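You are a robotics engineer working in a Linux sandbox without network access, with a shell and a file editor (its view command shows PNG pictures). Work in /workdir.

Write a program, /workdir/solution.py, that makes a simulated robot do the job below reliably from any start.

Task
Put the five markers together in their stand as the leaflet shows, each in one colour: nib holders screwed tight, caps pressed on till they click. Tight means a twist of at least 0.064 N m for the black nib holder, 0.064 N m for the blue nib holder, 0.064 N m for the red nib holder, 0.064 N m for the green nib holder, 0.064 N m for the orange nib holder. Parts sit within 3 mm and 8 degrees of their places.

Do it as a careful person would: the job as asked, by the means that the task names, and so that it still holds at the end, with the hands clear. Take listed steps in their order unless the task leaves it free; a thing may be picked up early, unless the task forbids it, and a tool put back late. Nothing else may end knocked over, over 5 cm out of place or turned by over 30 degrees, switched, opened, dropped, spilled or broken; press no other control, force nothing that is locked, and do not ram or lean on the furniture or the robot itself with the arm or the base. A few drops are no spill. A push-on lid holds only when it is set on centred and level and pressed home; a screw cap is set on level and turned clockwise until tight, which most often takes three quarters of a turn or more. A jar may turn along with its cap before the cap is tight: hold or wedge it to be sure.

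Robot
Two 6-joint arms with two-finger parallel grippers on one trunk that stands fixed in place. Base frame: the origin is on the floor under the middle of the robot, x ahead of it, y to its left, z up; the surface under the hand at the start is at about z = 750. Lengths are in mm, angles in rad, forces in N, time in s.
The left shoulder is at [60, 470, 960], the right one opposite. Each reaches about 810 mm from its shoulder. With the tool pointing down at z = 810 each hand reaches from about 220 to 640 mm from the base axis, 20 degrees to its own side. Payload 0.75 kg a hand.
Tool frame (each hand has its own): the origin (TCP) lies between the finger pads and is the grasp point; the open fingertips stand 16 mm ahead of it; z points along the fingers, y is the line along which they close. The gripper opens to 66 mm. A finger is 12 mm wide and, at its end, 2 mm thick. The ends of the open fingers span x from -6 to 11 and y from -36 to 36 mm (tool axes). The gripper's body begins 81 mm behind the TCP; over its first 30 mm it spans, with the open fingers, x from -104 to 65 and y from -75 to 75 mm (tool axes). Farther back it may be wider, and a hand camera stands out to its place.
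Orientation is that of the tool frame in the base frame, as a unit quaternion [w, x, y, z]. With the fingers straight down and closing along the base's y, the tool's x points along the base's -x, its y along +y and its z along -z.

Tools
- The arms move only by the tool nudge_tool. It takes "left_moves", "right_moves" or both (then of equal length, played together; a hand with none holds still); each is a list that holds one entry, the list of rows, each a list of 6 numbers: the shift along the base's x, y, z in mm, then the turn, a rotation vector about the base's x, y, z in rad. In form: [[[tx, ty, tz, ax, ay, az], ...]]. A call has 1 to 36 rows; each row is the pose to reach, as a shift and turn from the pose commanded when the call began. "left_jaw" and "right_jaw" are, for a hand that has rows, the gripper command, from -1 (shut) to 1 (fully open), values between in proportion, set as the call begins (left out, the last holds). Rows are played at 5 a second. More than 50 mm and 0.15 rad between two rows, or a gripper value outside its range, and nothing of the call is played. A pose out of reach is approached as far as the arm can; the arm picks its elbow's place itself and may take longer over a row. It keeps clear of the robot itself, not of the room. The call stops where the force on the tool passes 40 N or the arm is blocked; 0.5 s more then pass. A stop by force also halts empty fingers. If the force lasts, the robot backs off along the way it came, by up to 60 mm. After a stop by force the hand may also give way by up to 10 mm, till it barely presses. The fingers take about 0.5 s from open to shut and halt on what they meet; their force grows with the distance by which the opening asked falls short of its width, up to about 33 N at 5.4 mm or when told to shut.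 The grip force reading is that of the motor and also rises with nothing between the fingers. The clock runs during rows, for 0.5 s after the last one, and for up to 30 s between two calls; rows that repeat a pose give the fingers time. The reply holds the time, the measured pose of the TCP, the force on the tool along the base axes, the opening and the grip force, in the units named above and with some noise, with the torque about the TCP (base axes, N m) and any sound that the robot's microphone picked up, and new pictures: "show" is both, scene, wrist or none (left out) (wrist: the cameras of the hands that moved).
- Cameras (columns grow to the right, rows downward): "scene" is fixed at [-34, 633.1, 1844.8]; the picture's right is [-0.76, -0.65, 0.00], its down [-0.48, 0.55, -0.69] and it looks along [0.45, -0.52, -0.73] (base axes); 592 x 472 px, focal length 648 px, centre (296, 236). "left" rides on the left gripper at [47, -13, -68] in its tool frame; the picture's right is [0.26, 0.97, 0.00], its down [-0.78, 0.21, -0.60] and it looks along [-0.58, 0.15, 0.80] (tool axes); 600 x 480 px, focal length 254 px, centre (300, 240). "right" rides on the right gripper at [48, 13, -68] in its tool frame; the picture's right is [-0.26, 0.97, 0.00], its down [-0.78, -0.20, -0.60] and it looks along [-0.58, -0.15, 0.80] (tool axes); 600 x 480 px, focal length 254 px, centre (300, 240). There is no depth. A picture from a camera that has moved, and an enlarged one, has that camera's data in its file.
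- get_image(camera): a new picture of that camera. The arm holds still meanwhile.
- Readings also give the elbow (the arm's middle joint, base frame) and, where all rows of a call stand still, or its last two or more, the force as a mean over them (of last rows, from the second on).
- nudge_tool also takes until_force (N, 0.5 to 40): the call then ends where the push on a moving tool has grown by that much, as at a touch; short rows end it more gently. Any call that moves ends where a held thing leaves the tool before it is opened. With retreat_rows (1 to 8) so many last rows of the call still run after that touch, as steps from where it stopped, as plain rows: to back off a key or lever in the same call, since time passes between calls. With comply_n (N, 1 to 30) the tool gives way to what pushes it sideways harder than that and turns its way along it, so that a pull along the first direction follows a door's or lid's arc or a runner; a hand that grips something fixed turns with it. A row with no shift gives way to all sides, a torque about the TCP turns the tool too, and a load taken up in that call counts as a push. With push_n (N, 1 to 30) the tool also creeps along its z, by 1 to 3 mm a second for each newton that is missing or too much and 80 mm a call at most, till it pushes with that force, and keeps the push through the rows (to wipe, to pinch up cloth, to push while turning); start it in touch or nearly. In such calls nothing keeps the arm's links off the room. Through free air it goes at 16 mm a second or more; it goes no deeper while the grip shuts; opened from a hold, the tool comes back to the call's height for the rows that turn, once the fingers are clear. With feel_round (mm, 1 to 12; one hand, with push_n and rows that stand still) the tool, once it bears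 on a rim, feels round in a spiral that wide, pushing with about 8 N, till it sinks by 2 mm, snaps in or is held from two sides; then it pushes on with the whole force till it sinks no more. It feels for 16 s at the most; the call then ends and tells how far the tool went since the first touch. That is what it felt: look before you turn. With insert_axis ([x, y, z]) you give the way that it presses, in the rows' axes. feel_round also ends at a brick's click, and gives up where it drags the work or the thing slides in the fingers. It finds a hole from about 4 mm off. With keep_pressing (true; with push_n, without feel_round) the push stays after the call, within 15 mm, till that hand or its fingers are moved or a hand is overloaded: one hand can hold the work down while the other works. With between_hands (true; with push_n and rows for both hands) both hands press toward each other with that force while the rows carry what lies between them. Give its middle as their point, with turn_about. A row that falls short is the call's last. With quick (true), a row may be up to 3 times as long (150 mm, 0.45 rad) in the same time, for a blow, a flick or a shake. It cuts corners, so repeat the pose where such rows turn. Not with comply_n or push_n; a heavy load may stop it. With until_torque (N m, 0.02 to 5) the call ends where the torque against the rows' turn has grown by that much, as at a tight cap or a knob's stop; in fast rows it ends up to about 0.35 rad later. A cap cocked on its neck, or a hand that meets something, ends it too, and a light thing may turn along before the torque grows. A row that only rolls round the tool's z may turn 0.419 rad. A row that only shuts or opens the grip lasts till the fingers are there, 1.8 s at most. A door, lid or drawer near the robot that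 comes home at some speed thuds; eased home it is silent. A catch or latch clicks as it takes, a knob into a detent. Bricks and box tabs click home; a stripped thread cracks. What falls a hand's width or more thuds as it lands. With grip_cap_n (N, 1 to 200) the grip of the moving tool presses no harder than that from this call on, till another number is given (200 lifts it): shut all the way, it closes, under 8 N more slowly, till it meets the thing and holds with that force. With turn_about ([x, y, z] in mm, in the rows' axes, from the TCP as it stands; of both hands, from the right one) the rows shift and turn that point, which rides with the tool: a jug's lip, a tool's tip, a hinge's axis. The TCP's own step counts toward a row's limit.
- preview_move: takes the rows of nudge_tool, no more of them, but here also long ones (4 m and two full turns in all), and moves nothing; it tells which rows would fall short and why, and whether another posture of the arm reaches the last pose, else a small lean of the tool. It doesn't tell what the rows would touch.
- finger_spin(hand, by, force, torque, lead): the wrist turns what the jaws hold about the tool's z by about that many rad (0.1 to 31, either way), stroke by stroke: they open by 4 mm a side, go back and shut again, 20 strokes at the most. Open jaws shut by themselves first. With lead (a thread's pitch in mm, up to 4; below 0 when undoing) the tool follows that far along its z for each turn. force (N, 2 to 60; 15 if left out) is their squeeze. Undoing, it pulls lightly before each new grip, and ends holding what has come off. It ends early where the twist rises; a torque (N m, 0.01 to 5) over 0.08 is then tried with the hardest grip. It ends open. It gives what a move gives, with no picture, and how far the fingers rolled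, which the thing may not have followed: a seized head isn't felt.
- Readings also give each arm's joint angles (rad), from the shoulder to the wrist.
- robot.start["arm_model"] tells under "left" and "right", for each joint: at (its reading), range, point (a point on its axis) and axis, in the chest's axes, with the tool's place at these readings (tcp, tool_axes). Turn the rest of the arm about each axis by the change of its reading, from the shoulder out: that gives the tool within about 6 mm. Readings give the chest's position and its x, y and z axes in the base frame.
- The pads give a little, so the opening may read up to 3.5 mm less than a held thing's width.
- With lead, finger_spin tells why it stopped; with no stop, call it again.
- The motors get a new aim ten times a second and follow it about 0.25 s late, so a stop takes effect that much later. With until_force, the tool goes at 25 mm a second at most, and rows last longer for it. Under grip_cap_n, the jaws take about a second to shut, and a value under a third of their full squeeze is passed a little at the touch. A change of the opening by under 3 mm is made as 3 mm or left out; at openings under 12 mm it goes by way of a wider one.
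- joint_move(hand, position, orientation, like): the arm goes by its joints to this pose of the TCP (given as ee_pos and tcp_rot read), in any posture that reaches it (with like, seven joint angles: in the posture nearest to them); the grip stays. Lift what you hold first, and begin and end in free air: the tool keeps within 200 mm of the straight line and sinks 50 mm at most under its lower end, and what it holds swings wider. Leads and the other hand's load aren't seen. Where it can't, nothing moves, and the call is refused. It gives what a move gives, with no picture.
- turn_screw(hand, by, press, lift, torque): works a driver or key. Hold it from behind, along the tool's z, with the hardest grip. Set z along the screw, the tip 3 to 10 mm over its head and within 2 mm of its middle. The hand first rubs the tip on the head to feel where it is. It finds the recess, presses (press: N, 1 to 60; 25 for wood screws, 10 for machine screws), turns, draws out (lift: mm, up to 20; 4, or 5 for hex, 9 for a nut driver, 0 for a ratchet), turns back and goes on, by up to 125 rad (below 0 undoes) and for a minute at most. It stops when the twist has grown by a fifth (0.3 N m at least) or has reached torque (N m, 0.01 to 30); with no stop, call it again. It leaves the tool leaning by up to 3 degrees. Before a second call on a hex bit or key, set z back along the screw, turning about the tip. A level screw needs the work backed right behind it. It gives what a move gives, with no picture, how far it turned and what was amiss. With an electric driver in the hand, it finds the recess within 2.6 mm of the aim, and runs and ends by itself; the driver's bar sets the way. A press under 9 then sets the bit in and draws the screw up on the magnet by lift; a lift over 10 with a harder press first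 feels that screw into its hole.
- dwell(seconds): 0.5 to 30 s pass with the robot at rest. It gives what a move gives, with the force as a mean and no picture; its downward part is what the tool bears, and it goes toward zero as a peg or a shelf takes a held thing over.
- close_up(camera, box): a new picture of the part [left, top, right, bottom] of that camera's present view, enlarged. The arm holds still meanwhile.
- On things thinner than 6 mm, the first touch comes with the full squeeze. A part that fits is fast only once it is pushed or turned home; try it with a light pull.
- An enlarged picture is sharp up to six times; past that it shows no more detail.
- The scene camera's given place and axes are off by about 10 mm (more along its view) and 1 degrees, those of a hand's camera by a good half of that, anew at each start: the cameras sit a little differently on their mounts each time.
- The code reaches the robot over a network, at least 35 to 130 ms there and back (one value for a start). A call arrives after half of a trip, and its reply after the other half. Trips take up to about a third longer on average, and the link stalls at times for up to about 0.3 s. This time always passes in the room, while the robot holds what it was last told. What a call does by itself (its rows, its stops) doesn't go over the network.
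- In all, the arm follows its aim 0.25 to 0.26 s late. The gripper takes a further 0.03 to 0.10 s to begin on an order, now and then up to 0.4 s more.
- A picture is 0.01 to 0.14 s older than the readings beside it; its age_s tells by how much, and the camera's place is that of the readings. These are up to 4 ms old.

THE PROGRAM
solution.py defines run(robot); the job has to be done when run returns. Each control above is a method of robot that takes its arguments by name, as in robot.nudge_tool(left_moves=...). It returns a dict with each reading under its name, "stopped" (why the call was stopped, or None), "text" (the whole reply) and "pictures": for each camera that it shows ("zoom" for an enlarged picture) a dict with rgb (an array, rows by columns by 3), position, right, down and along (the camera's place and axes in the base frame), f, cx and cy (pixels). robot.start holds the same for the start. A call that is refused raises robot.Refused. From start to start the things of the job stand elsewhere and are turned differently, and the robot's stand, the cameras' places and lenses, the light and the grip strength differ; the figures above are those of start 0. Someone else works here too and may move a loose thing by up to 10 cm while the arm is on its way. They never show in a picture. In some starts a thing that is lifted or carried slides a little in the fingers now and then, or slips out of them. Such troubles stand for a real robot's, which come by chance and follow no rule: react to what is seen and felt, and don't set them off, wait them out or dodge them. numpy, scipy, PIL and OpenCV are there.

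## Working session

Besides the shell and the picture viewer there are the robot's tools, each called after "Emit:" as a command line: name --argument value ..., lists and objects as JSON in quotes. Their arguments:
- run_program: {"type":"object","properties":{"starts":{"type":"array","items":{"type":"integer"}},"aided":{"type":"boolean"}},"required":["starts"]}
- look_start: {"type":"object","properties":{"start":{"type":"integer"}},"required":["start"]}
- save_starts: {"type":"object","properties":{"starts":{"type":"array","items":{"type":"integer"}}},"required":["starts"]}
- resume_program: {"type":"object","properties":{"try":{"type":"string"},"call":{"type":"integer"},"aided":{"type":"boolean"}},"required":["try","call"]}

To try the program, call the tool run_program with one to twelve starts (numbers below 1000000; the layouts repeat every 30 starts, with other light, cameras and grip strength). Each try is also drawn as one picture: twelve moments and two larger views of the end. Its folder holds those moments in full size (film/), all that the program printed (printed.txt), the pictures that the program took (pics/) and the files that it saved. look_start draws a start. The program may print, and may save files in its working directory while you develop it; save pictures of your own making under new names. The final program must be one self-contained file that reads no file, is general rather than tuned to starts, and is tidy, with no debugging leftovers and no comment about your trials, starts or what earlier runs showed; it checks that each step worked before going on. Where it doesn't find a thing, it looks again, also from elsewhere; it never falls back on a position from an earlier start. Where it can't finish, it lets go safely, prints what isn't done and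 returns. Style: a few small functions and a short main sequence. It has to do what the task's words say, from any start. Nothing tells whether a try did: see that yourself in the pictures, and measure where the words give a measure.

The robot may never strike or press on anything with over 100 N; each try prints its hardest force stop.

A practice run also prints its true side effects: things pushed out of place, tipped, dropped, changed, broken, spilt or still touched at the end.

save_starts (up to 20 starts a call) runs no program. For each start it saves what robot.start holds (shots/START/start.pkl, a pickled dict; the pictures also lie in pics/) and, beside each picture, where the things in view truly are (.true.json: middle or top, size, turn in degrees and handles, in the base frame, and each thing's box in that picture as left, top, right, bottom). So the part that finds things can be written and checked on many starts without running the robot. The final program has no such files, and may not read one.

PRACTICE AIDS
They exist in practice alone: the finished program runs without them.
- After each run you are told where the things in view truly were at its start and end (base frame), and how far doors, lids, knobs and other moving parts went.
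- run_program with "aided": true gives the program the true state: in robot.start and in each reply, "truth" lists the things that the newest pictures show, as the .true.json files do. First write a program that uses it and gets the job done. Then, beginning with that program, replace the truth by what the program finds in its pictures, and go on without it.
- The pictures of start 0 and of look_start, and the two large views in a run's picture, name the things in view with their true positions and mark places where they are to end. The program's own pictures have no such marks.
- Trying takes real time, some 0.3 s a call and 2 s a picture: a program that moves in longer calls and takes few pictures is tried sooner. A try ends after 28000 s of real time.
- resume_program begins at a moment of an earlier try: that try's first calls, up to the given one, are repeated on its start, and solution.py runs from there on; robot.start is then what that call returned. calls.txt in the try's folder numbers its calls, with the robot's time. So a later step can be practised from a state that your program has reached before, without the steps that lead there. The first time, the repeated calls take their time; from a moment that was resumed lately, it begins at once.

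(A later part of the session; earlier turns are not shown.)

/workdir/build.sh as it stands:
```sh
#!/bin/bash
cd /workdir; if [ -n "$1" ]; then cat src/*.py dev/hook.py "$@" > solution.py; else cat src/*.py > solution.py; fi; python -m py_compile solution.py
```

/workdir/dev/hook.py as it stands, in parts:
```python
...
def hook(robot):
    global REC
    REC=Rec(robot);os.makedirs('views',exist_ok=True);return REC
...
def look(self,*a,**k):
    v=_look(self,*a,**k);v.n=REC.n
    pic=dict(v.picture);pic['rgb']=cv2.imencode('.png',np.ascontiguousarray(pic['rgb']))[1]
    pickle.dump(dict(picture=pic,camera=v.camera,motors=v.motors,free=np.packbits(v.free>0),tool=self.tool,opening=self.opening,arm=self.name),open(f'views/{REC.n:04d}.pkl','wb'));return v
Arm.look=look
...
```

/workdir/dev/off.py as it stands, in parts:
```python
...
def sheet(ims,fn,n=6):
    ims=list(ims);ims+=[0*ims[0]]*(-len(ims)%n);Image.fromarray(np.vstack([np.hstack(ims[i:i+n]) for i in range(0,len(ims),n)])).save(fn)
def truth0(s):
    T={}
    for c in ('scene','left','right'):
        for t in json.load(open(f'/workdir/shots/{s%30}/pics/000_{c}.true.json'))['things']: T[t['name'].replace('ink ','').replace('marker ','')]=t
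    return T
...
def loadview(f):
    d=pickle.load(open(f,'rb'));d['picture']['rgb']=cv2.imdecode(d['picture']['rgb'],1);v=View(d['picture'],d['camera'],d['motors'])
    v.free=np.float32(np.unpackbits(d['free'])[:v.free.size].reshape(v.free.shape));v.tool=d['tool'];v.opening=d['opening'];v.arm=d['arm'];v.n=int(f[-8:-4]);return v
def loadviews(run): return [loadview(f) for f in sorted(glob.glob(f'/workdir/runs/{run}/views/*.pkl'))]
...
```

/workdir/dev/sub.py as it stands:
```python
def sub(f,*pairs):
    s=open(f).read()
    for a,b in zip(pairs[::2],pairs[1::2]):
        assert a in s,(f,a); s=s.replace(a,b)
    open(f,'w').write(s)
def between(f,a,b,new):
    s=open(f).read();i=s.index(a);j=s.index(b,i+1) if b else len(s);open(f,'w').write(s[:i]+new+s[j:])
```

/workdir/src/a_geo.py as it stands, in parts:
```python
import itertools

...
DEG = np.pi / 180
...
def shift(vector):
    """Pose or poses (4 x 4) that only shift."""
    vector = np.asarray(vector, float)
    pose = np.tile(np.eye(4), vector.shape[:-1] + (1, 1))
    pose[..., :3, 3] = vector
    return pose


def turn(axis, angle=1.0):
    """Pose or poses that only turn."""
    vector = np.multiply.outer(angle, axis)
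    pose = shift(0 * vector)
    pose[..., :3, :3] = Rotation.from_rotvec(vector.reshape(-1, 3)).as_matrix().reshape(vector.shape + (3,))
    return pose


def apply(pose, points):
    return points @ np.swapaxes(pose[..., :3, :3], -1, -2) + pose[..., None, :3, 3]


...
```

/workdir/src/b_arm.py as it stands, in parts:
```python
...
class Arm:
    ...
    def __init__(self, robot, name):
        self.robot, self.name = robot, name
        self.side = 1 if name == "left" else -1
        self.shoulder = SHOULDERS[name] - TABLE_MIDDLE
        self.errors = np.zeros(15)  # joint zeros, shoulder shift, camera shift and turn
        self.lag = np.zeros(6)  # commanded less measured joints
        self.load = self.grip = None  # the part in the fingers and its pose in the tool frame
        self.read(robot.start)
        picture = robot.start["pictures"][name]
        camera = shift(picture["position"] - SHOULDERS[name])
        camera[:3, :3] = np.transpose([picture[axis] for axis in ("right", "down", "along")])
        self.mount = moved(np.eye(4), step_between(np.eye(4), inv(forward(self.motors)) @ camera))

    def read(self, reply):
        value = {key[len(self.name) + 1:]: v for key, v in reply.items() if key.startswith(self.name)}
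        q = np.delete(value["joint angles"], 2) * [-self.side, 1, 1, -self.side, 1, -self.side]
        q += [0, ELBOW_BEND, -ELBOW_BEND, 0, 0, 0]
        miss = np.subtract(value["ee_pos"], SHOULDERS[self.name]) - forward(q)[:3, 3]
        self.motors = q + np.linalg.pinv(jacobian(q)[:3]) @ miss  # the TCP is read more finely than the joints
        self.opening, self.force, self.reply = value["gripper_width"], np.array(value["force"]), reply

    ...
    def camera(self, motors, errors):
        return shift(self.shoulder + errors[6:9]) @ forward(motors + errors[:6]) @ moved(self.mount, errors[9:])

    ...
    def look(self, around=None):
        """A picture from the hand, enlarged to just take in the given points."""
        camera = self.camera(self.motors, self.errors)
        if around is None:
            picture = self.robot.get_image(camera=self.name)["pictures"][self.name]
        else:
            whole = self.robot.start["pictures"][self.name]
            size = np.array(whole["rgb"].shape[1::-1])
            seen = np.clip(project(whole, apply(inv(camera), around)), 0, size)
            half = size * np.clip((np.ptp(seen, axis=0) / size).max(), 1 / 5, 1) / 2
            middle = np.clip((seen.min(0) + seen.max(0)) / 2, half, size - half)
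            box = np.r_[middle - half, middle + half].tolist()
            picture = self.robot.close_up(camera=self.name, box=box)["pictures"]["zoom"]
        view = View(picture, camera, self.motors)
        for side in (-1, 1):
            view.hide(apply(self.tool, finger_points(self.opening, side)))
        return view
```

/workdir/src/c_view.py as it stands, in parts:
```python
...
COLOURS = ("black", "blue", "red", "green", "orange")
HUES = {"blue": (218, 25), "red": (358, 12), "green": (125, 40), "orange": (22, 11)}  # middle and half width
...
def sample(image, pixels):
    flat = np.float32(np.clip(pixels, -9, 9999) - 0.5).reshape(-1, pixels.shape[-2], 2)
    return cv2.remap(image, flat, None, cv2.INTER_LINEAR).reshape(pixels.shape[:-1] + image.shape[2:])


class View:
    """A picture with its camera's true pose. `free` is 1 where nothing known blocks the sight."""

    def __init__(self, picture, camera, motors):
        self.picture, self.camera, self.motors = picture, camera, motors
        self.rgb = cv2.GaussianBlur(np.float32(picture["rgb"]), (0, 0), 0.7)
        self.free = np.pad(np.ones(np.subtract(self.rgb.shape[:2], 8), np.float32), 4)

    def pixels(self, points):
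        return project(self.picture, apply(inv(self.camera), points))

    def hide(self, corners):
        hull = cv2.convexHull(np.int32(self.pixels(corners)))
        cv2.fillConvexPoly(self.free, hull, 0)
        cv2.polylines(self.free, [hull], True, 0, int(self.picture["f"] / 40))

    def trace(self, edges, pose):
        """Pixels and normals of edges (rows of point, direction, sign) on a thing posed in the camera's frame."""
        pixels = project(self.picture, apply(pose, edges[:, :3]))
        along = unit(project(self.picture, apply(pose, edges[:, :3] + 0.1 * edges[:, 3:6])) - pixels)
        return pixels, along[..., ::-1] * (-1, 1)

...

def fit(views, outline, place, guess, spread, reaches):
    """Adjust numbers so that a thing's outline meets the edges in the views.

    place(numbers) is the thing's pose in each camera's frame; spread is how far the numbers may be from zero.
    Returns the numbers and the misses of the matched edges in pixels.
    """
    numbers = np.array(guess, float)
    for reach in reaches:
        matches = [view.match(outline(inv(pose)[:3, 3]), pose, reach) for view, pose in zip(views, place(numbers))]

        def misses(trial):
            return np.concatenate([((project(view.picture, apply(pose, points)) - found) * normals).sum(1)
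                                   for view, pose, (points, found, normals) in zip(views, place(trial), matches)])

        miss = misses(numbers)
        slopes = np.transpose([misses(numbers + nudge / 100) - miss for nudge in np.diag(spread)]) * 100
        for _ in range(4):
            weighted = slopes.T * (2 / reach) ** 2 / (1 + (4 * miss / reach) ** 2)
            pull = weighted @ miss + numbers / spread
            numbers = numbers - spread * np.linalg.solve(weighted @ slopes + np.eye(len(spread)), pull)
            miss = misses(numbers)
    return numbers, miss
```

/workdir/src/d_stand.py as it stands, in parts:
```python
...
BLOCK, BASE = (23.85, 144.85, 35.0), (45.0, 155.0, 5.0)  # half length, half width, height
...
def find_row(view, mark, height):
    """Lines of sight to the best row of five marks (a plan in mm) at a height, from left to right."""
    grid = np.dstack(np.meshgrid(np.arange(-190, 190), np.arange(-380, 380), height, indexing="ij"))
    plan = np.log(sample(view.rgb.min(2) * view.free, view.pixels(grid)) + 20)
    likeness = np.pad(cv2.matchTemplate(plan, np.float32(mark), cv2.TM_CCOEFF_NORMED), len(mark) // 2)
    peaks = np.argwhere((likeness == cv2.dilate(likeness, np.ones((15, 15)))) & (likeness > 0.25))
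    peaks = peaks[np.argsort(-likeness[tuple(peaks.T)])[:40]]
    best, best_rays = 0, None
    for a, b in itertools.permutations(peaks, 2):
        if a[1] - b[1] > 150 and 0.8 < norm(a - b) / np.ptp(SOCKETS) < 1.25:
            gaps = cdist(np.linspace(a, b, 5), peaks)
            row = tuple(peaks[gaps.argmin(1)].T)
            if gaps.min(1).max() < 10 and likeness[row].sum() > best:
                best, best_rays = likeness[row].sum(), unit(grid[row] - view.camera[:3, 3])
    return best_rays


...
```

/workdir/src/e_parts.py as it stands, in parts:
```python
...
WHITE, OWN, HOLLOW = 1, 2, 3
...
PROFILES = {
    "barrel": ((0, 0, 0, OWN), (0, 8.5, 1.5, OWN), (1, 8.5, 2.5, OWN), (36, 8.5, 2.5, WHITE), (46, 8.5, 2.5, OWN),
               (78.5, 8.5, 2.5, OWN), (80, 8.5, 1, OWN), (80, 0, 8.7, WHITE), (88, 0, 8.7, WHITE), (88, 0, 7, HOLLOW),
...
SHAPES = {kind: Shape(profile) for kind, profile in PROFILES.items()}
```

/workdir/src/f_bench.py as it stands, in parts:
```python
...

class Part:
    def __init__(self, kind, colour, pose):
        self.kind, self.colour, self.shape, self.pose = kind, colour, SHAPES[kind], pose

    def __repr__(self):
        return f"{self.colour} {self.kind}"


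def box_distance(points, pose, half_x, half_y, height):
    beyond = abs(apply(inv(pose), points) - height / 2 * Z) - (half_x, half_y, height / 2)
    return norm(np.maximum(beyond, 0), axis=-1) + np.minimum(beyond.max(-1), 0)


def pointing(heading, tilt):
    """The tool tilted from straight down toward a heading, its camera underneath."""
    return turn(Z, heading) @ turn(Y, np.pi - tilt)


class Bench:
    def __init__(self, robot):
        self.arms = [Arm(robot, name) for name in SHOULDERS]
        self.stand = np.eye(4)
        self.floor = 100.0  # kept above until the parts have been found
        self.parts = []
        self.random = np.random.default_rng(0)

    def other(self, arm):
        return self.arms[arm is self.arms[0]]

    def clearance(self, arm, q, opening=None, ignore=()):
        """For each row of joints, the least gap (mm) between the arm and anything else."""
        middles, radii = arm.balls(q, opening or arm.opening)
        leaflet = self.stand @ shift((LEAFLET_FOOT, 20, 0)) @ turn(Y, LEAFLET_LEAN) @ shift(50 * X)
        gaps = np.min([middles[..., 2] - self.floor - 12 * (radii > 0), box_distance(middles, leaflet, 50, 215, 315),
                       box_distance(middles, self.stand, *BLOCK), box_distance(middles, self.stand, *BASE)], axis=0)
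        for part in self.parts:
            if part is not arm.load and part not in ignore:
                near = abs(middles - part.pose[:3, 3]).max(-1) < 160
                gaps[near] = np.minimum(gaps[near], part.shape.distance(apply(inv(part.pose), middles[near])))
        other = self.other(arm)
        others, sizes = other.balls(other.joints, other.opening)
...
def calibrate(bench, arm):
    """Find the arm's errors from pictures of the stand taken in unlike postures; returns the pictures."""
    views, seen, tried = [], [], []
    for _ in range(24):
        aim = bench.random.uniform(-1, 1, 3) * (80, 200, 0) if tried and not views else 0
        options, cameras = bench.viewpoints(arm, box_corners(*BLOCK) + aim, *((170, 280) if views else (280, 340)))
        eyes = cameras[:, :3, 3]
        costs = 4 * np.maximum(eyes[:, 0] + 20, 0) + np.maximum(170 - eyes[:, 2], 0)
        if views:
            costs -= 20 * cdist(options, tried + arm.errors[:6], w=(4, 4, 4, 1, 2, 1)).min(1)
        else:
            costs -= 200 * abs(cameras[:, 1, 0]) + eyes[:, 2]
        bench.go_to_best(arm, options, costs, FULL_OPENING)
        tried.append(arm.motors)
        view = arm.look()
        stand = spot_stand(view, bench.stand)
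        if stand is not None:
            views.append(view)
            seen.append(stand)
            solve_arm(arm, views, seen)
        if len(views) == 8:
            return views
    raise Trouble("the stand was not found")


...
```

Emit:
run_program --starts '[0,2,3,5,11,13,15,16]'

```text
start 0: the program ran to its end; ended at 206 s after 70 calls; force stops 0; side effects: none; picture: runs/008_start0/film.png
truly, at the start (base frame, mm): black barrel middle [690.0, 160.0, 794.0], turned -145.0 degrees; black ink cartridge middle [562.0, 160.0, 800.0], turned -90.0 degrees; blue barrel middle [614.0, 240.0, 799.0], turned -90.0 degrees; blue ink cartridge middle [406.0, 160.0, 800.0], turned -90.0 degrees; red barrel middle [406.0, 240.0, 799.0], turned -90.0 degrees; red ink cartridge middle [614.0, 160.0, 800.0], turned -90.0 degrees; green barrel middle [458.0, 240.0, 799.0], turned -90.0 degrees; green ink cartridge middle [510.0, 160.0, 800.0], turned -90.0 degrees; orange barrel middle [557.0, 328.0, 794.0], turned -123.0 degrees; orange ink cartridge middle [458.0, 160.0, 800.0], turned -90.0 degrees; black nib holder middle [587.0, -277.0, 761.0], turned 3.0 degrees; black marker cap middle [614.0, -440.0, 777.0], turned -90.0 degrees; blue nib holder middle [752.0, -343.0, 777.0], turned -178.0 degrees; red nib holder middle [748.0, -421.0, 777.0], turned -150.0 degrees; red marker cap middle [396.0, -347.0, 777.0], turned 81.0 degrees; green nib holder middle [512.0, -290.0, 777.0], turned 119.0 degrees
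truly, at the end (base frame, mm): black barrel middle [690.0, 160.0, 794.0], turned -145.0 degrees; black ink cartridge middle [562.0, 160.0, 800.0], turned -90.0 degrees; blue barrel middle [614.0, 240.0, 799.0], turned -90.0 degrees; blue ink cartridge middle [406.0, 160.0, 800.0], turned -90.0 degrees; red barrel middle [406.0, 240.0, 799.0], turned -90.0 degrees; red ink cartridge middle [614.0, 160.0, 800.0], turned -90.0 degrees; green barrel middle [458.0, 240.0, 799.0], turned -90.0 degrees; green ink cartridge middle [510.0, 160.0, 800.0], turned -90.0 degrees; orange barrel middle [557.0, 328.0, 794.0], turned -123.0 degrees; orange ink cartridge middle [458.0, 160.0, 800.0], turned -90.0 degrees; black nib holder middle [587.0, -277.0, 761.0], turned 3.0 degrees; black marker cap middle [614.0, -440.0, 777.0], turned -90.0 degrees; blue nib holder middle [752.0, -343.0, 777.0], turned -178.0 degrees; blue marker cap middle [553.0, -518.0, 769.0], turned 14.0 degrees; red nib holder middle [748.0, -421.0, 777.0], turned -150.0 degrees; red marker cap middle [396.0, -347.0, 777.0], turned 81.0 degrees

start 2: the program crashed; ended at 69 s after 19 calls; force stops 0; side effects: none; picture: runs/008_start2/film.png
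truly, at the start (base frame, mm): black barrel middle [440.0, 210.0, 794.0], turned -162.0 degrees; black ink cartridge middle [562.0, 260.0, 800.0], turned -90.0 degrees; blue barrel middle [614.0, 340.0, 799.0], turned -90.0 degrees; blue ink cartridge middle [406.0, 260.0, 800.0], turned -90.0 degrees; red barrel middle [406.0, 340.0, 799.0], turned -90.0 degrees; red ink cartridge middle [614.0, 260.0, 800.0], turned -90.0 degrees; green barrel middle [458.0, 340.0, 799.0], turned -90.0 degrees; green ink cartridge middle [510.0, 260.0, 800.0], turned -90.0 degrees; orange barrel middle [695.0, 331.0, 794.0], turned -27.0 degrees; orange ink cartridge middle [458.0, 260.0, 800.0], turned -90.0 degrees; black nib holder middle [601.0, -125.0, 777.0], turned -160.0 degrees; black marker cap middle [614.0, -340.0, 777.0], turned -90.0 degrees; blue nib holder middle [386.0, -24.0, 777.0], turned -108.0 degrees; blue marker cap middle [572.0, -395.0, 760.0], turned -177.0 degrees; red nib holder middle [704.0, -326.0, 777.0], turned 69.0 degrees; red marker cap middle [387.0, 39.0, 769.0], turned -61.0 degrees
truly, at the end (base frame, mm): black barrel middle [440.0, 210.0, 794.0], turned -162.0 degrees; black ink cartridge middle [562.0, 260.0, 800.0], turned -90.0 degrees; blue barrel middle [614.0, 340.0, 799.0], turned -90.0 degrees; blue ink cartridge middle [406.0, 260.0, 800.0], turned -90.0 degrees; red barrel middle [406.0, 340.0, 799.0], turned -90.0 degrees; red ink cartridge middle [614.0, 260.0, 800.0], turned -90.0 degrees; green barrel middle [458.0, 340.0, 799.0], turned -90.0 degrees; green ink cartridge middle [510.0, 260.0, 800.0], turned -90.0 degrees; orange barrel middle [695.0, 331.0, 794.0], turned -27.0 degrees; orange ink cartridge middle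 [458.0, 260.0, 800.0], turned -90.0 degrees; black nib holder middle [601.0, -125.0, 777.0], turned -160.0 degrees; black marker cap middle [614.0, -340.0, 777.0], turned -90.0 degrees; blue nib holder middle [386.0, -24.0, 777.0], turned -108.0 degrees; blue marker cap middle [572.0, -395.0, 760.0], turned -177.0 degrees; red nib holder middle [704.0, -326.0, 777.0], turned 69.0 degrees; red marker cap middle [387.0, 39.0, 769.0], turned -61.0 degrees
Traceback (most recent call last):
  File "solution.py", line 631, in run
    V+=calibrate(b,a)
       ~~~~~~~~~^^^^^
  File "solution.py", line 559, in calibrate
    bench.go_to_best(arm, options, costs, FULL_OPENING)
    ~~~~~~~~~~~~~~~~^^^^^^^^^^^^^^^^^^^^^^^^^^^^^^^^^^^
  File "solution.py", line 537, in go_to_best
    self.go(arm, q, opening)
    ~~~~~~~^^^^^^^^^^^^^^^^^
  File "solution.py", line 517, in go
    arm.travel(max(routes, key=lambda route: route[0])[1][1:], opening=opening)
    ~~~~~~~~~~^^^^^^^^^^^^^^^^^^^^^^^^^^^^^^^^^^^^^^^^^^^^^^^^^^^^^^^^^^^^^^^^^
  File "solution.py", line 170, in travel
    lag = self.play([*piece, piece[-1]], **options)
  File "solution.py", line 162, in play
    self.read(self.robot.nudge_tool(**{self.name + "_moves": [rows]}, **options))
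              ~~~~~~~~~~~~~~~~~~~~~^^^^^^^^^^^^^^^^^^^^^^^^^^^^^^^^^^^^^^^^^^^^^
  File "solution.py", line 601, in call
    r=getattr(s.r,name)(**kw);s.n+=1;s.rec(name,kw,r);return r
Refused: row 1 steps farther than a row can; nothing moved

start 3: the program ran to its end; ended at 206 s after 71 calls; force stops 0; side effects: none; picture: runs/008_start3/film.png
truly, at the start (base frame, mm): black barrel middle [434.0, 167.0, 794.0], turned -113.0 degrees; black ink cartridge middle [612.0, 260.0, 800.0], turned -90.0 degrees; blue barrel middle [664.0, 340.0, 799.0], turned -90.0 degrees; blue ink cartridge middle [456.0, 260.0, 800.0], turned -90.0 degrees; red barrel middle [456.0, 340.0, 799.0], turned -90.0 degrees; red ink cartridge middle [664.0, 260.0, 800.0], turned -90.0 degrees; green barrel middle [508.0, 340.0, 799.0], turned -90.0 degrees; green ink cartridge middle [560.0, 260.0, 800.0], turned -90.0 degrees; orange barrel middle [527.0, 417.0, 794.0], turned -19.0 degrees; orange ink cartridge middle [508.0, 260.0, 800.0], turned -90.0 degrees; black nib holder middle [650.0, -163.0, 761.0], turned -2.0 degrees; black marker cap middle [664.0, -340.0, 777.0], turned -90.0 degrees; blue nib holder middle [472.0, -399.0, 777.0], turned -23.0 degrees; blue marker cap middle [454.0, -39.0, 769.0], turned -87.0 degrees; red nib holder middle [672.0, -54.0, 777.0], turned 88.0 degrees; red marker cap middle [547.0, -410.0, 769.0], turned -112.0 degrees
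truly, at the end (base frame, mm): black barrel middle [434.0, 167.0, 794.0], turned -113.0 degrees; black ink cartridge middle [612.0, 260.0, 800.0], turned -90.0 degrees; blue barrel middle [664.0, 340.0, 799.0], turned -90.0 degrees; blue ink cartridge middle [456.0, 260.0, 800.0], turned -90.0 degrees; red barrel middle [456.0, 340.0, 799.0], turned -90.0 degrees; red ink cartridge middle [664.0, 260.0, 800.0], turned -90.0 degrees; green barrel middle [508.0, 340.0, 799.0], turned -90.0 degrees; green ink cartridge middle [560.0, 260.0, 800.0], turned -90.0 degrees; orange barrel middle [527.0, 417.0, 794.0], turned -19.0 degrees; orange ink cartridge middle [508.0, 260.0, 800.0], turned -90.0 degrees; black nib holder middle [650.0, -163.0, 761.0], turned -2.0 degrees; black marker cap middle [664.0, -340.0, 777.0], turned -90.0 degrees; blue nib holder middle [472.0, -399.0, 777.0], turned -23.0 degrees; blue marker cap middle [454.0, -39.0, 769.0], turned -87.0 degrees; red nib holder middle [672.0, -54.0, 777.0], turned 88.0 degrees; red marker cap middle [547.0, -410.0, 769.0], turned -112.0 degrees

start 5: the program ran to its end; ended at 206 s after 68 calls; force stops 0; side effects: none; picture: runs/008_start5/film.png
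truly, at the start (base frame, mm): black barrel middle [537.0, 406.0, 794.0], turned 40.0 degrees; black ink cartridge middle [562.0, 260.0, 800.0], turned -90.0 degrees; blue barrel middle [614.0, 340.0, 799.0], turned -90.0 degrees; blue ink cartridge middle [406.0, 260.0, 800.0], turned -90.0 degrees; red barrel middle [406.0, 340.0, 799.0], turned -90.0 degrees; red ink cartridge middle [614.0, 260.0, 800.0], turned -90.0 degrees; green barrel middle [458.0, 340.0, 799.0], turned -90.0 degrees; green ink cartridge middle [510.0, 260.0, 800.0], turned -90.0 degrees; orange barrel middle [682.0, 361.0, 794.0], turned 91.0 degrees; orange ink cartridge middle [458.0, 260.0, 800.0], turned -90.0 degrees; black nib holder middle [714.0, -380.0, 777.0], turned 180.0 degrees; black marker cap middle [614.0, -340.0, 777.0], turned -90.0 degrees; blue nib holder middle [630.0, -254.0, 785.0], turned -134.0 degrees; blue marker cap middle [403.0, -227.0, 777.0], turned -8.0 degrees; red nib holder middle [387.0, -155.0, 777.0], turned 36.0 degrees; red marker cap middle [525.0, -416.0, 769.0], turned -126.0 degrees
truly, at the end (base frame, mm): black barrel middle [537.0, 406.0, 794.0], turned 40.0 degrees; black ink cartridge middle [562.0, 260.0, 800.0], turned -90.0 degrees; blue barrel middle [614.0, 340.0, 799.0], turned -90.0 degrees; blue ink cartridge middle [406.0, 260.0, 800.0], turned -90.0 degrees; red barrel middle [406.0, 340.0, 799.0], turned -90.0 degrees; red ink cartridge middle [614.0, 260.0, 800.0], turned -90.0 degrees; green barrel middle [458.0, 340.0, 799.0], turned -90.0 degrees; green ink cartridge middle [510.0, 260.0, 800.0], turned -90.0 degrees; orange barrel middle [682.0, 361.0, 794.0], turned 91.0 degrees; orange ink cartridge middle [458.0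, 260.0, 800.0], turned -90.0 degrees; black nib holder middle [714.0, -380.0, 777.0], turned 180.0 degrees; black marker cap middle [614.0, -340.0, 777.0], turned -90.0 degrees; blue nib holder middle [630.0, -254.0, 785.0], turned -134.0 degrees; blue marker cap middle [403.0, -227.0, 777.0], turned -8.0 degrees; red nib holder middle [387.0, -155.0, 777.0], turned 36.0 degrees; red marker cap middle [525.0, -416.0, 769.0], turned -126.0 degrees

start 11: the program ran to its end; ended at 204 s after 70 calls; force stops 0; side effects: none; picture: runs/008_start11/film.png
truly, at the start (base frame, mm): black barrel middle [753.0, 319.0, 794.0], turned -2.0 degrees; black ink cartridge middle [562.0, 260.0, 800.0], turned -90.0 degrees; blue barrel middle [614.0, 340.0, 799.0], turned -90.0 degrees; blue ink cartridge middle [406.0, 260.0, 800.0], turned -90.0 degrees; red barrel middle [406.0, 340.0, 799.0], turned -90.0 degrees; red ink cartridge middle [614.0, 260.0, 800.0], turned -90.0 degrees; green barrel middle [458.0, 340.0, 799.0], turned -90.0 degrees; green ink cartridge middle [510.0, 260.0, 800.0], turned -90.0 degrees; orange barrel middle [693.0, 278.0, 794.0], turned -99.0 degrees; orange ink cartridge middle [458.0, 260.0, 800.0], turned -90.0 degrees; black nib holder middle [415.0, -92.0, 777.0], turned -115.0 degrees; black marker cap middle [624.0, -336.0, 777.0], turned -91.0 degrees; blue nib holder middle [487.0, -182.0, 761.0], turned -4.0 degrees; blue marker cap middle [425.0, -174.0, 769.0], turned -163.0 degrees; red nib holder middle [663.0, -147.0, 759.0], turned 15.0 degrees; red marker cap middle [575.0, -256.0, 777.0], turned 145.0 degrees
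truly, at the end (base frame, mm): black barrel middle [753.0, 319.0, 794.0], turned -2.0 degrees; black ink cartridge middle [562.0, 260.0, 800.0], turned -90.0 degrees; blue barrel middle [614.0, 340.0, 799.0], turned -90.0 degrees; blue ink cartridge middle [406.0, 260.0, 800.0], turned -90.0 degrees; red barrel middle [406.0, 340.0, 799.0], turned -90.0 degrees; red ink cartridge middle [614.0, 260.0, 800.0], turned -90.0 degrees; green barrel middle [458.0, 340.0, 799.0], turned -90.0 degrees; green ink cartridge middle [510.0, 260.0, 800.0], turned -90.0 degrees; orange barrel middle [693.0, 278.0, 794.0], turned -99.0 degrees; black nib holder middle [415.0, -92.0, 777.0], turned -115.0 degrees; black marker cap middle [624.0, -336.0, 777.0], turned -91.0 degrees; blue marker cap middle [425.0, -174.0, 769.0], turned -163.0 degrees; red nib holder middle [663.0, -147.0, 759.0], turned 15.0 degrees; red marker cap middle [575.0, -256.0, 777.0], turned 145.0 degrees; green nib holder middle [606.0, -108.0, 777.0], turned 176.0 degrees; green marker cap middle [416.0, -331.0, 777.0], turned -91.0 degrees

start 13: the program ran to its end; ended at 203 s after 69 calls; force stops 0; side effects: none; picture: runs/008_start13/film.png
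truly, at the start (base frame, mm): black barrel middle [736.0, 320.0, 794.0], turned -82.0 degrees; black ink cartridge middle [562.0, 260.0, 800.0], turned -90.0 degrees; blue barrel middle [614.0, 340.0, 799.0], turned -90.0 degrees; blue ink cartridge middle [406.0, 260.0, 800.0], turned -90.0 degrees; red barrel middle [406.0, 340.0, 799.0], turned -90.0 degrees; red ink cartridge middle [614.0, 260.0, 800.0], turned -90.0 degrees; green barrel middle [458.0, 340.0, 799.0], turned -90.0 degrees; green ink cartridge middle [510.0, 260.0, 800.0], turned -90.0 degrees; orange barrel middle [609.0, 161.0, 794.0], turned -99.0 degrees; orange ink cartridge middle [458.0, 260.0, 800.0], turned -90.0 degrees; black nib holder middle [391.0, -6.0, 777.0], turned 58.0 degrees; black marker cap middle [614.0, -340.0, 777.0], turned -90.0 degrees; blue nib holder middle [384.0, -402.0, 777.0], turned -142.0 degrees; blue marker cap middle [415.0, -76.0, 769.0], turned -112.0 degrees; red nib holder middle [407.0, -166.0, 777.0], turned -16.0 degrees; red marker cap middle [518.0, -413.0, 769.0], turned 146.0 degrees
truly, at the end (base frame, mm): black barrel middle [736.0, 320.0, 794.0], turned -82.0 degrees; black ink cartridge middle [562.0, 260.0, 800.0], turned -90.0 degrees; blue barrel middle [614.0, 340.0, 799.0], turned -90.0 degrees; blue ink cartridge middle [406.0, 260.0, 800.0], turned -90.0 degrees; red barrel middle [406.0, 340.0, 799.0], turned -90.0 degrees; red ink cartridge middle [614.0, 260.0, 800.0], turned -90.0 degrees; green barrel middle [458.0, 340.0, 799.0], turned -90.0 degrees; green ink cartridge middle [510.0, 260.0, 800.0], turned -90.0 degrees; orange barrel middle [609.0, 161.0, 794.0], turned -99.0 degrees; orange ink cartridge middle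 [458.0, 260.0, 800.0], turned -90.0 degrees; black nib holder middle [391.0, -6.0, 777.0], turned 58.0 degrees; black marker cap middle [614.0, -340.0, 777.0], turned -90.0 degrees; blue nib holder middle [384.0, -402.0, 777.0], turned -142.0 degrees; blue marker cap middle [415.0, -76.0, 769.0], turned -112.0 degrees; red nib holder middle [407.0, -166.0, 777.0], turned -16.0 degrees; red marker cap middle [518.0, -413.0, 769.0], turned 146.0 degrees

start 15: the program ran to its end; ended at 205 s after 69 calls; force stops 0; side effects: none; picture: runs/008_start15/film.png
truly, at the start (base frame, mm): black barrel middle [396.0, 40.0, 794.0], turned -140.0 degrees; black ink cartridge middle [562.0, 260.0, 800.0], turned -90.0 degrees; blue barrel middle [614.0, 340.0, 799.0], turned -90.0 degrees; blue ink cartridge middle [406.0, 260.0, 800.0], turned -90.0 degrees; red barrel middle [406.0, 340.0, 799.0], turned -90.0 degrees; red ink cartridge middle [614.0, 260.0, 800.0], turned -90.0 degrees; green barrel middle [458.0, 340.0, 799.0], turned -90.0 degrees; green ink cartridge middle [510.0, 260.0, 800.0], turned -90.0 degrees; orange barrel middle [563.0, 194.0, 794.0], turned 34.0 degrees; orange ink cartridge middle [458.0, 260.0, 800.0], turned -90.0 degrees; black nib holder middle [532.0, -183.0, 761.0], turned 2.0 degrees; black marker cap middle [614.0, -340.0, 777.0], turned -90.0 degrees; blue nib holder middle [611.0, -132.0, 777.0], turned 101.0 degrees; blue marker cap middle [450.0, -400.0, 769.0], turned 20.0 degrees; red nib holder middle [543.0, -390.0, 777.0], turned -162.0 degrees; red marker cap middle [595.0, -206.0, 760.0], turned 3.0 degrees
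truly, at the end (base frame, mm): black barrel middle [396.0, 40.0, 794.0], turned -140.0 degrees; black ink cartridge middle [562.0, 260.0, 800.0], turned -90.0 degrees; blue barrel middle [614.0, 340.0, 799.0], turned -90.0 degrees; blue ink cartridge middle [406.0, 260.0, 800.0], turned -90.0 degrees; red barrel middle [406.0, 340.0, 799.0], turned -90.0 degrees; red ink cartridge middle [614.0, 260.0, 800.0], turned -90.0 degrees; green barrel middle [458.0, 340.0, 799.0], turned -90.0 degrees; green ink cartridge middle [510.0, 260.0, 800.0], turned -90.0 degrees; orange barrel middle [563.0, 194.0, 794.0], turned 34.0 degrees; orange ink cartridge middle [458.0, 260.0, 800.0], turned -90.0 degrees; black nib holder middle [532.0, -183.0, 761.0], turned 2.0 degrees; black marker cap middle [614.0, -340.0, 777.0], turned -90.0 degrees; blue nib holder middle [611.0, -132.0, 777.0], turned 101.0 degrees; blue marker cap middle [450.0, -400.0, 769.0], turned 20.0 degrees; red nib holder middle [543.0, -390.0, 777.0], turned -162.0 degrees; red marker cap middle [595.0, -206.0, 760.0], turned 3.0 degrees

start 16: the program ran to its end; ended at 211 s after 70 calls; force stops 0; side effects: none; picture: runs/008_start16/film.png
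truly, at the start (base frame, mm): black barrel middle [480.0, 314.0, 794.0], turned -122.0 degrees; black ink cartridge middle [562.0, 160.0, 800.0], turned -90.0 degrees; blue barrel middle [614.0, 240.0, 799.0], turned -90.0 degrees; blue ink cartridge middle [406.0, 160.0, 800.0], turned -90.0 degrees; red barrel middle [406.0, 240.0, 799.0], turned -90.0 degrees; red ink cartridge middle [614.0, 160.0, 800.0], turned -90.0 degrees; green barrel middle [458.0, 240.0, 799.0], turned -90.0 degrees; green ink cartridge middle [510.0, 160.0, 800.0], turned -90.0 degrees; orange barrel middle [675.0, 197.0, 794.0], turned -62.0 degrees; orange ink cartridge middle [458.0, 160.0, 800.0], turned -90.0 degrees; black nib holder middle [783.0, -381.0, 777.0], turned 5.0 degrees; black marker cap middle [633.0, -446.0, 777.0], turned -92.0 degrees; blue nib holder middle [628.0, -243.0, 777.0], turned -167.0 degrees; blue marker cap middle [454.0, -512.0, 769.0], turned 168.0 degrees; red nib holder middle [718.0, -393.0, 777.0], turned -37.0 degrees; red marker cap middle [383.0, -87.0, 769.0], turned 41.0 degrees
truly, at the end (base frame, mm): black barrel middle [480.0, 314.0, 794.0], turned -122.0 degrees; black ink cartridge middle [562.0, 160.0, 800.0], turned -90.0 degrees; blue barrel middle [614.0, 240.0, 799.0], turned -90.0 degrees; blue ink cartridge middle [406.0, 160.0, 800.0], turned -90.0 degrees; red barrel middle [406.0, 240.0, 799.0], turned -90.0 degrees; red ink cartridge middle [614.0, 160.0, 800.0], turned -90.0 degrees; green barrel middle [458.0, 240.0, 799.0], turned -90.0 degrees; green ink cartridge middle [510.0, 160.0, 800.0], turned -90.0 degrees; orange barrel middle [675.0, 197.0, 794.0], turned -62.0 degrees; orange ink cartridge middle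 [458.0, 160.0, 800.0], turned -90.0 degrees; black nib holder middle [783.0, -381.0, 777.0], turned 5.0 degrees; black marker cap middle [633.0, -446.0, 777.0], turned -92.0 degrees; blue nib holder middle [628.0, -243.0, 777.0], turned -167.0 degrees; blue marker cap middle [454.0, -512.0, 769.0], turned 168.0 degrees; red nib holder middle [718.0, -393.0, 777.0], turned -37.0 degrees; red marker cap middle [383.0, -87.0, 769.0], turned 41.0 degrees
```

```bash
cd /workdir; cat >> dev/off.py <<'E'
def surveyviews(run):
    V=loadviews(run);C=pickle.load(open(f'/workdir/runs/{run}/cams.pkl','rb'));V=[v for v in V if v.n in C]
    for v in V: v.camera=C[v.n]
    return V
def origin(s): return np.array([565 if s%30==3 else 515,{0:-100,1:-100,6:-100,16:-100,4:-50,10:-50,7:50,12:50,14:100}.get(s%30,0),750.])
E
cat > tmp/c6.py <<'E'
exec(open('/workdir/dev/off.py').read())
g=np.dstack(np.meshgrid(np.arange(-200,160,8),np.arange(-420,420,8),0))[:,:,:].reshape(-1,3)
for s in (0,13,15):
    V=surveyviews(f'008_start{s}')
    print(s,*[np.int32(np.median(sample(v.rgb,v.pixels(g))[sample(v.free,v.pixels(g))>.99],0)) for v in V[1::3]])
sheet([cv2.resize(v.picture['rgb'],(400,320),interpolation=cv2.INTER_AREA)[:230] for v in V[8:16]+V[24:]],'tmp/m.png',4)
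E
python tmp/c6.py; grep -h left runs/008*/log.txt | sed 's/  */ /g'
```

```text
0 [112 111 109] [113 112 110] [123 122 119] [101  99  95] [105 104 101] [148 149 148] [147 148 146] [137 138 138] [152 153 152] [164 166 165] [133 134 133]
13 [118 121 123] [115 116 117] [138 140 143] [115 116 117] [119 120 120] [92 90 89] [76 73 71] [87 85 83] [96 93 93] [92 89 87] [85 81 80]
15 [134 140 155] [146 153 168] [133 138 152] [135 142 156] [140 146 161] [102 112 118] [101 107 112] [110 119 126] [120 131 139] [105 114 120] [104 114 120]
[36] left [ 0.79 0.04 0.19 -2.06 -0.28 -0.56 3.74 101.26 0.08 -0.24 -4.7 -4.17 0.06 0.1 0.03]
[36] left [ 0.44 -0.21 0.48 -0.36 -0.13 0.67 4.38 -1.87 -0.08 3.62 -2.15 -2.13 -0.24 -0.07 0.02]
[35] left [-1.32 0.5 -0.42 6.4 0.37 -0.67 0.95 -9.74 -2.95 -2.93 0.3 -0.82 0.19 -0.29 -0. ]
[35] left [ 0.31 -0.21 0.05 -0.05 -0.63 -1.6 0.56 -2.14 -3.3 0.85 -0.7 3.89 -0.43 0.31 -0.01]
[35] left [-0.59 0.3 -0.15 1.9 0.08 1.68 5.45 98.94 0.1 -4.1 -7.82 -5.18 0.51 -0.02 0.09]
[36] left [ 0.97 0.51 -1.32 -2.31 -3.1 -0.37 -63.97 3.33 -1.55 0.39 -3.64 -1.65 0.14 -0.59 0.02]
[35] left [ 0.86 0.01 -0.09 -3.32 1.53 -2.4 10.64 4.47 0.11 0.19 -1.52 2.93 -0.2 -0.64 -0.01]
```

View /workdir/tmp/m.png

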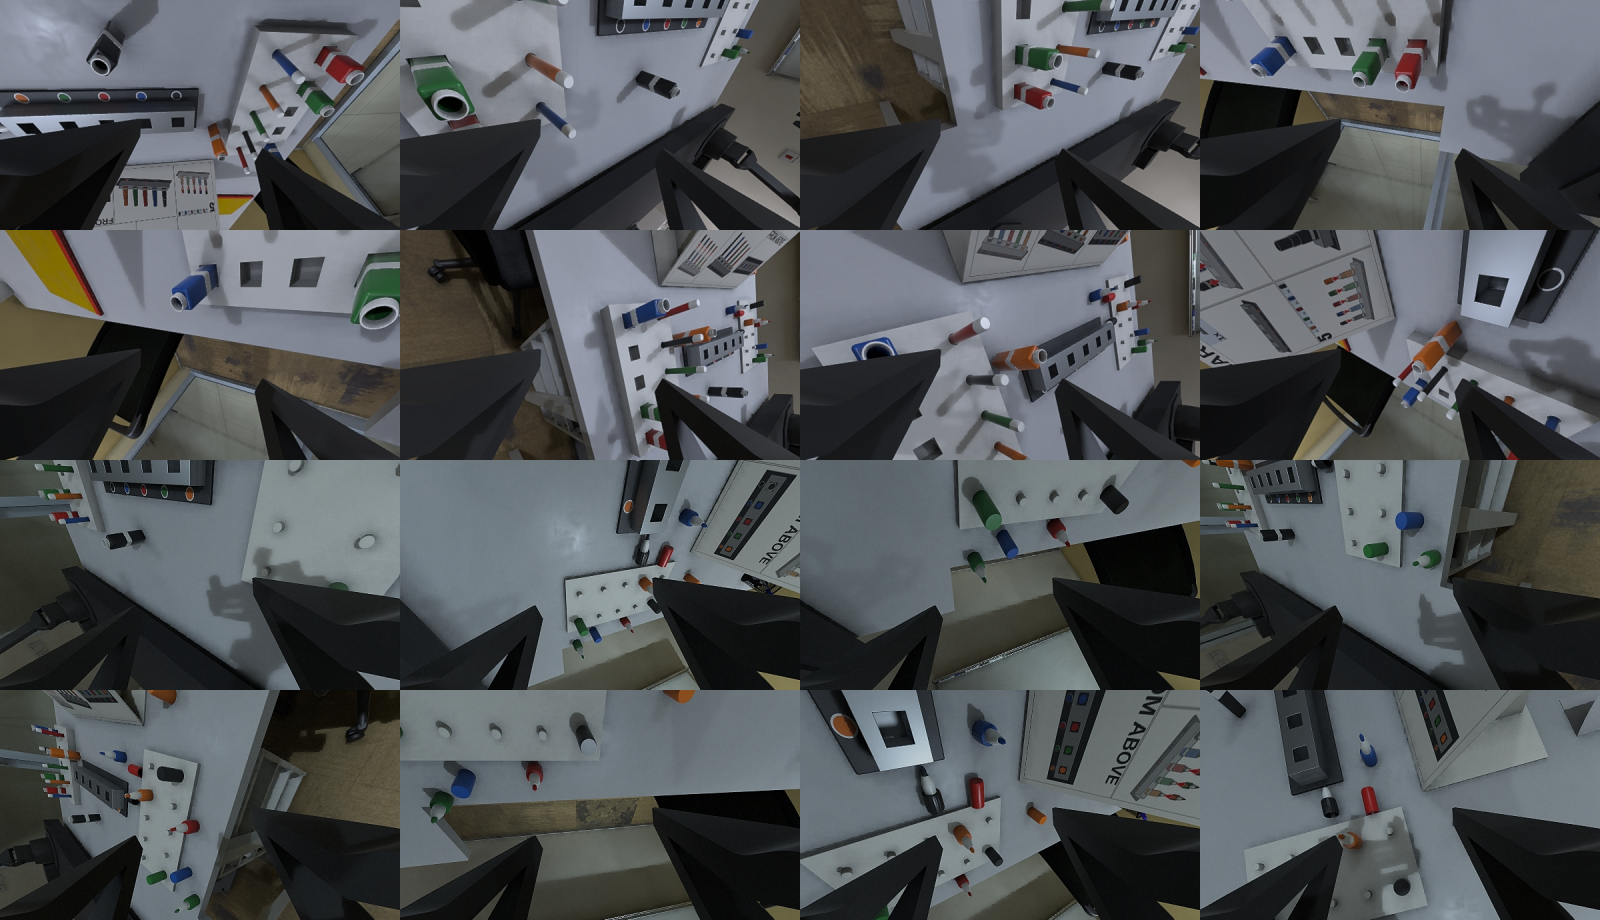

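```bash
cd /workdir && python - <<'E'
exec(open('dev/sub.py').read())
between('src/c_view.py','class View','    def pixels','''def ramp(values, start, end):
    return np.clip((values - start) / (end - start), 0, 1)


class View:
    """A picture with its camera's true pose. `free` is 1 where nothing known blocks the sight."""

    def __init__(self, picture, camera, motors, grey):
        self.picture, self.camera, self.motors, self.grey = picture, camera, motors, grey
        self.rgb = cv2.GaussianBlur(picture["rgb"], (0, 0), 0.7)
        self.free = np.pad(np.ones(np.subtract(self.rgb.shape[:2], 8), np.uint8), 4)

    @functools.cached_property
    def tints(self):
        """For each colour, a picture of how much (0 to 255) each pixel has it."""
        hue, saturation, value = cv2.split(cv2.cvtColor(np.float32(self.rgb / self.grey), cv2.COLOR_RGB2HSV))
        vivid = ramp(saturation, 0.2, 0.45) * ramp(saturation * value, 0.05, 0.12)
        tints = {name: vivid * ramp(abs((hue - middle + 180) % 360 - 180), width + 3, width - 3)
                 for name, (middle, width) in HUES.items()}
        tints["black"] = (1 - vivid) * ramp(value, 0.6, 0.25)
        return {name: np.uint8(255 * tint) for name, tint in tints.items()}

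    def scale(self, point):
        """Pixels to the mm at a point."""
        return self.picture["f"] / norm(point - self.camera[:3, 3])

''')
sub('src/c_view.py','return cv2.remap(image, flat, None, cv2.INTER_LINEAR).reshape','return np.float32(cv2.remap(image, flat, None, cv2.INTER_LINEAR)).reshape')
sub('src/a_geo.py','import itertools','import functools\nimport itertools')
sub('src/b_arm.py','View(picture, camera, self.motors)','View(picture, camera, self.motors, self.grey)','''        self.load =''','''        self.grey = np.full(3, 128.0)  # the table's colour in this hand's pictures
        self.load =''')
sub('src/f_bench.py','''        if len(views) == 8:
''','''        if len(views) == 8:
            arm.grey[:] = table_colour(views)
''','''class Part:
    def __init__(self, kind, colour, pose):
        self.kind, self.colour, self.shape, self.pose = kind, colour, SHAPES[kind], pose

    def __repr__(self):
        return f"{self.colour} {self.kind}"


''','')
sub('src/c_view.py','def fit(views','''def plan_grid(half_x, half_y, pitch, height):
    return np.dstack(np.meshgrid(np.arange(-half_x, half_x, pitch), np.arange(-half_y, half_y, pitch), height, indexing="ij"))


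def table_colour(views):
    spots = [view.pixels(plan_grid(160, 400, 8, 0)) for view in views]
    return np.median(np.vstack([sample(view.rgb, at)[sample(view.free, at) > 0] for view, at in zip(views, spots)]), 0)


def fit(views''')
sub('src/d_stand.py','np.dstack(np.meshgrid(np.arange(-190, 190), np.arange(-380, 380), height, indexing="ij"))','plan_grid(190, 380, 1, height)')
sub('src/e_parts.py','(36, 8.5, 2.5, WHITE), (46,','(34, 8.5, 2.5, WHITE), (45,')
open('src/e_parts.py','a').write('''class Part:
    def __init__(self, kind, colour, pose):
        self.kind, self.colour, self.shape, self.pose = kind, colour, SHAPES[kind], pose

    def __repr__(self):
        return f"{self.colour} {self.kind}"

    @property
    def upright(self):
        return self.pose[2, 2] > 0.9

    @property
    def middle(self):
        return self.pose[:3, 3] + self.pose[:3, 2] * self.shape.length / 2

    def outline(self, eye):
        """Its edges, less those that a tray or socket may hide."""
        sunk = self.upright and self.shape.length > 60
        return self.shape.outline(eye, (BLOCK[2] + 2 - self.pose[2, 3] if sunk else -1, 999))


# ---------------------------------------------------------------- finding the parts

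def likeness(views, part, offsets=np.zeros((1, 3))):
    """How well (up to 1) the part's colour ends at its outline in the views, for each shift of it."""
    total, weight = 0, 0.3
    for view in views:
        pose = inv(view.camera) @ part.pose
        edges = part.outline(inv(pose)[:3, 3])
        edges = edges[edges[:, 7] != 0]
        scale = view.scale(part.middle)
        inward = view.trace(edges, pose)[1] * edges[:, 7:] * (1 + scale)
        pixels = view.pixels(apply(part.pose, edges[:, :3]) + offsets[:, None])
        shares = sample(view.free, pixels) * min(scale, 1.5) / len(edges)
        tint = view.tints[part.colour]
        total += (shares * (sample(tint, pixels + inward) - sample(tint, pixels - inward))).sum(1) / 255
        weight += shares.sum(1)
    return total / weight


def coloured_spots(views, colour):
    """Points over the table that have a colour in most views, the plainest first."""
    spots = []
    for height in (12, 24, 62):
        grid = plan_grid(340, 560, 4, height)
        total, weight = 0, 0.7
        for view in views:
            pixels = view.pixels(grid)
            free = sample(view.free, pixels)
            total, weight = total + free * sample(view.tints[colour], pixels) / 255, weight + free
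        plan = cv2.GaussianBlur(total / weight, (0, 0), 1)
        plan -= cv2.morphologyEx(plan, cv2.MORPH_OPEN, np.ones((15, 15)))
        peaks = (plan == cv2.dilate(plan, np.ones((7, 7)))) & (plan > 0.25)
        spots += zip(plan[peaks], grid[peaks])
    kept = []
    for _, spot in sorted(spots, key=lambda entry: -entry[0]):
        if all(norm((spot - other)[:2]) > 12 for other in kept):
            kept.append(spot)
    return kept[:25]


def resting_poses(kind, lying):
    """Ways for a part to rest with the middle of its coloured length over the origin."""
    shape = SHAPES[kind]
    if not lying:
        return turn(Z, np.arange(0, 90, 15 if kind == "barrel" else 90) * DEG)
    middle = 12 if kind == "nib holder" else shape.length / 2
    return shift(shape.radius * Z) @ turn(Z, np.arange(0, 360, 15) * DEG) @ turn(Y, np.pi / 2) @ shift(-middle * Z)


def parts_at(views, colour, spot):
    """For each kind of part, the likeliest one at a spot: (likeness, part)."""
    def worth(view):
        pixel = view.pixels(spot[None])
        return sample(view.free, pixel)[0] * (60 + sample(view.tints[colour], pixel)[0]) * view.scale(spot)

    views, found = sorted(filter(worth, views), key=worth)[-6:], {}
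    offsets = np.array(list(itertools.product(range(-8, 9, 2), range(-8, 9, 2), (0, 5, 8))))
    for lying in (False, True):
        for kind in SHAPES:
            for pose in shift(spot * (1, 1, 0)) @ resting_poses(kind, lying):
                scores = likeness(views, Part(kind, colour, pose), offsets)
                if scores.max() > found.get(kind, (0,))[0]:
                    found[kind] = scores.max(), Part(kind, colour, shift(offsets[scores.argmax()]) @ pose)
        if spot[2] > 30 or max((score for score, _ in found.values()), default=0) > 0.7:
            break
    return list(found.values())


''')
sub('dev/off.py',"d['motors'])","d['motors'],d.get('grey',np.full(3,128.)))","np.float32(np.unpackbits(d['free'])[:v.free.size].reshape(v.free.shape))","np.unpackbits(d['free'])[:v.free.size].reshape(v.free.shape)",
"""    for v in V: v.camera=C[v.n]
""","""    for v in V: v.camera=C[v.n]
    for h in ('left','right'):
        W=[v for v in V if v.arm==h];g=table_colour(W[:8])
        for v in W: v.grey=g
""")
sub('dev/hook.py','arm=self.name)','arm=self.name,grey=self.grey)')
E
cat > tmp/c7.py <<'E'
exec(open('/workdir/dev/off.py').read())
for s in map(int,sys.argv[1:]):
    V=surveyviews(f'008_start{s}');T=truth0(s)
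    for c in COLOURS:
        t=time.time();S=coloured_spots(V,c);t1=time.time()-t
        R=[(sorted(parts_at(V,c,p),key=lambda x:-x[0]),p) for p in S]
        R=sorted([r for r in R if r[0]],key=lambda r:-r[0][0][0])
        print(s,c,len(S),f'{t1:.1f} {time.time()-t:.1f}',end=': ')
        for F,p in R[:6]:
            sc,P=F[0];tr=T.get(repr(P));print(f"{P.kind[:4]}{'' if P.upright else '-L'} {sc:.2f}/{F[1][0] if len(F)>1 else 0:.2f}",f"e{norm(P.middle+origin(s)-tr['centre']):.0f}" if tr else np.int32(P.middle),end='; ')
        print()
E
python tmp/c7.py 15 0
```

```text
15 black 25 0.7 20.0: cart 0.24/0.12 e275; cart 0.20/0.09 e13; cart-L 0.19/0.04 e432; nib -L 0.18/0.17 e10; cart-L 0.18/0.04 e466; cart-L 0.17/0.04 e538; 
15 blue 13 0.2 7.0: cart 0.20/0.09 e11; nib  0.17/0.09 e106; cart 0.16/0.07 e371; cart 0.12/0.11 e445; cart 0.11/0.08 e251; cap-L 0.10/0.10 e825; 
15 red 15 0.2 7.7: cart 0.17/0.08 e12; cart 0.16/0.08 e245; nib  0.13/0.09 e310; nib -L 0.11/0.07 e188; cart 0.10/0.08 e640; nib -L 0.10/0.06 e771; 
15 green 11 0.2 5.6: cart 0.19/0.16 e28; cart 0.18/0.07 e10; cart 0.14/0.06 e321; nib -L 0.08/0.06 [-115 -386   11]; nib -L 0.07/0.06 [  4 404  19]; nib -L 0.07/0.06 [-102 -447   19]; 
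15 orange 10 0.2 5.5: cart 0.20/0.07 e11; cart 0.16/0.08 e539; cart 0.15/0.13 e371; barr-L 0.14/0.12 e137; nib  0.12/0.06 [ 194 -174   27]; nib -L 0.12/0.07 [ 77 229  11]; 
0 black 25 0.7 17.1: cart-L 0.31/0.10 e353; cart-L 0.24/0.05 e384; cart-L 0.23/0.04 e433; cart-L 0.23/0.04 e442; cart-L 0.22/0.04 e411; cart-L 0.22/0.04 e444; 
0 blue 11 0.2 6.0: nib  0.16/0.08 e162; cart 0.14/0.08 e367; nib -L 0.13/0.06 e605; cart-L 0.11/0.10 e601; cart 0.11/0.07 e12; nib -L 0.09/0.08 e16; 
0 red 16 0.2 8.6: cart 0.23/0.11 e11; nib  0.15/0.05 e214; cart 0.12/0.10 e237; cart-L 0.12/0.10 e588; cart 0.10/0.06 e509; nib -L 0.09/0.06 e17; 
0 green 10 0.2 5.5: cart 0.14/0.08 e12; cart 0.13/0.06 e315; nib -L 0.09/0.06 e206; cart 0.07/0.04 e554; nib -L 0.07/0.05 e16; nib  0.06/0.05 e524; 
0 orange 11 0.2 6.5: cart 0.16/0.05 e195; barr-L 0.14/0.09 e168; cart 0.12/0.08 e627; nib  0.11/0.06 [ 194 -160   27]; nib  0.10/0.09 [194  -2  32]; nib  0.09/0.09 [-48 256  35]; 
```

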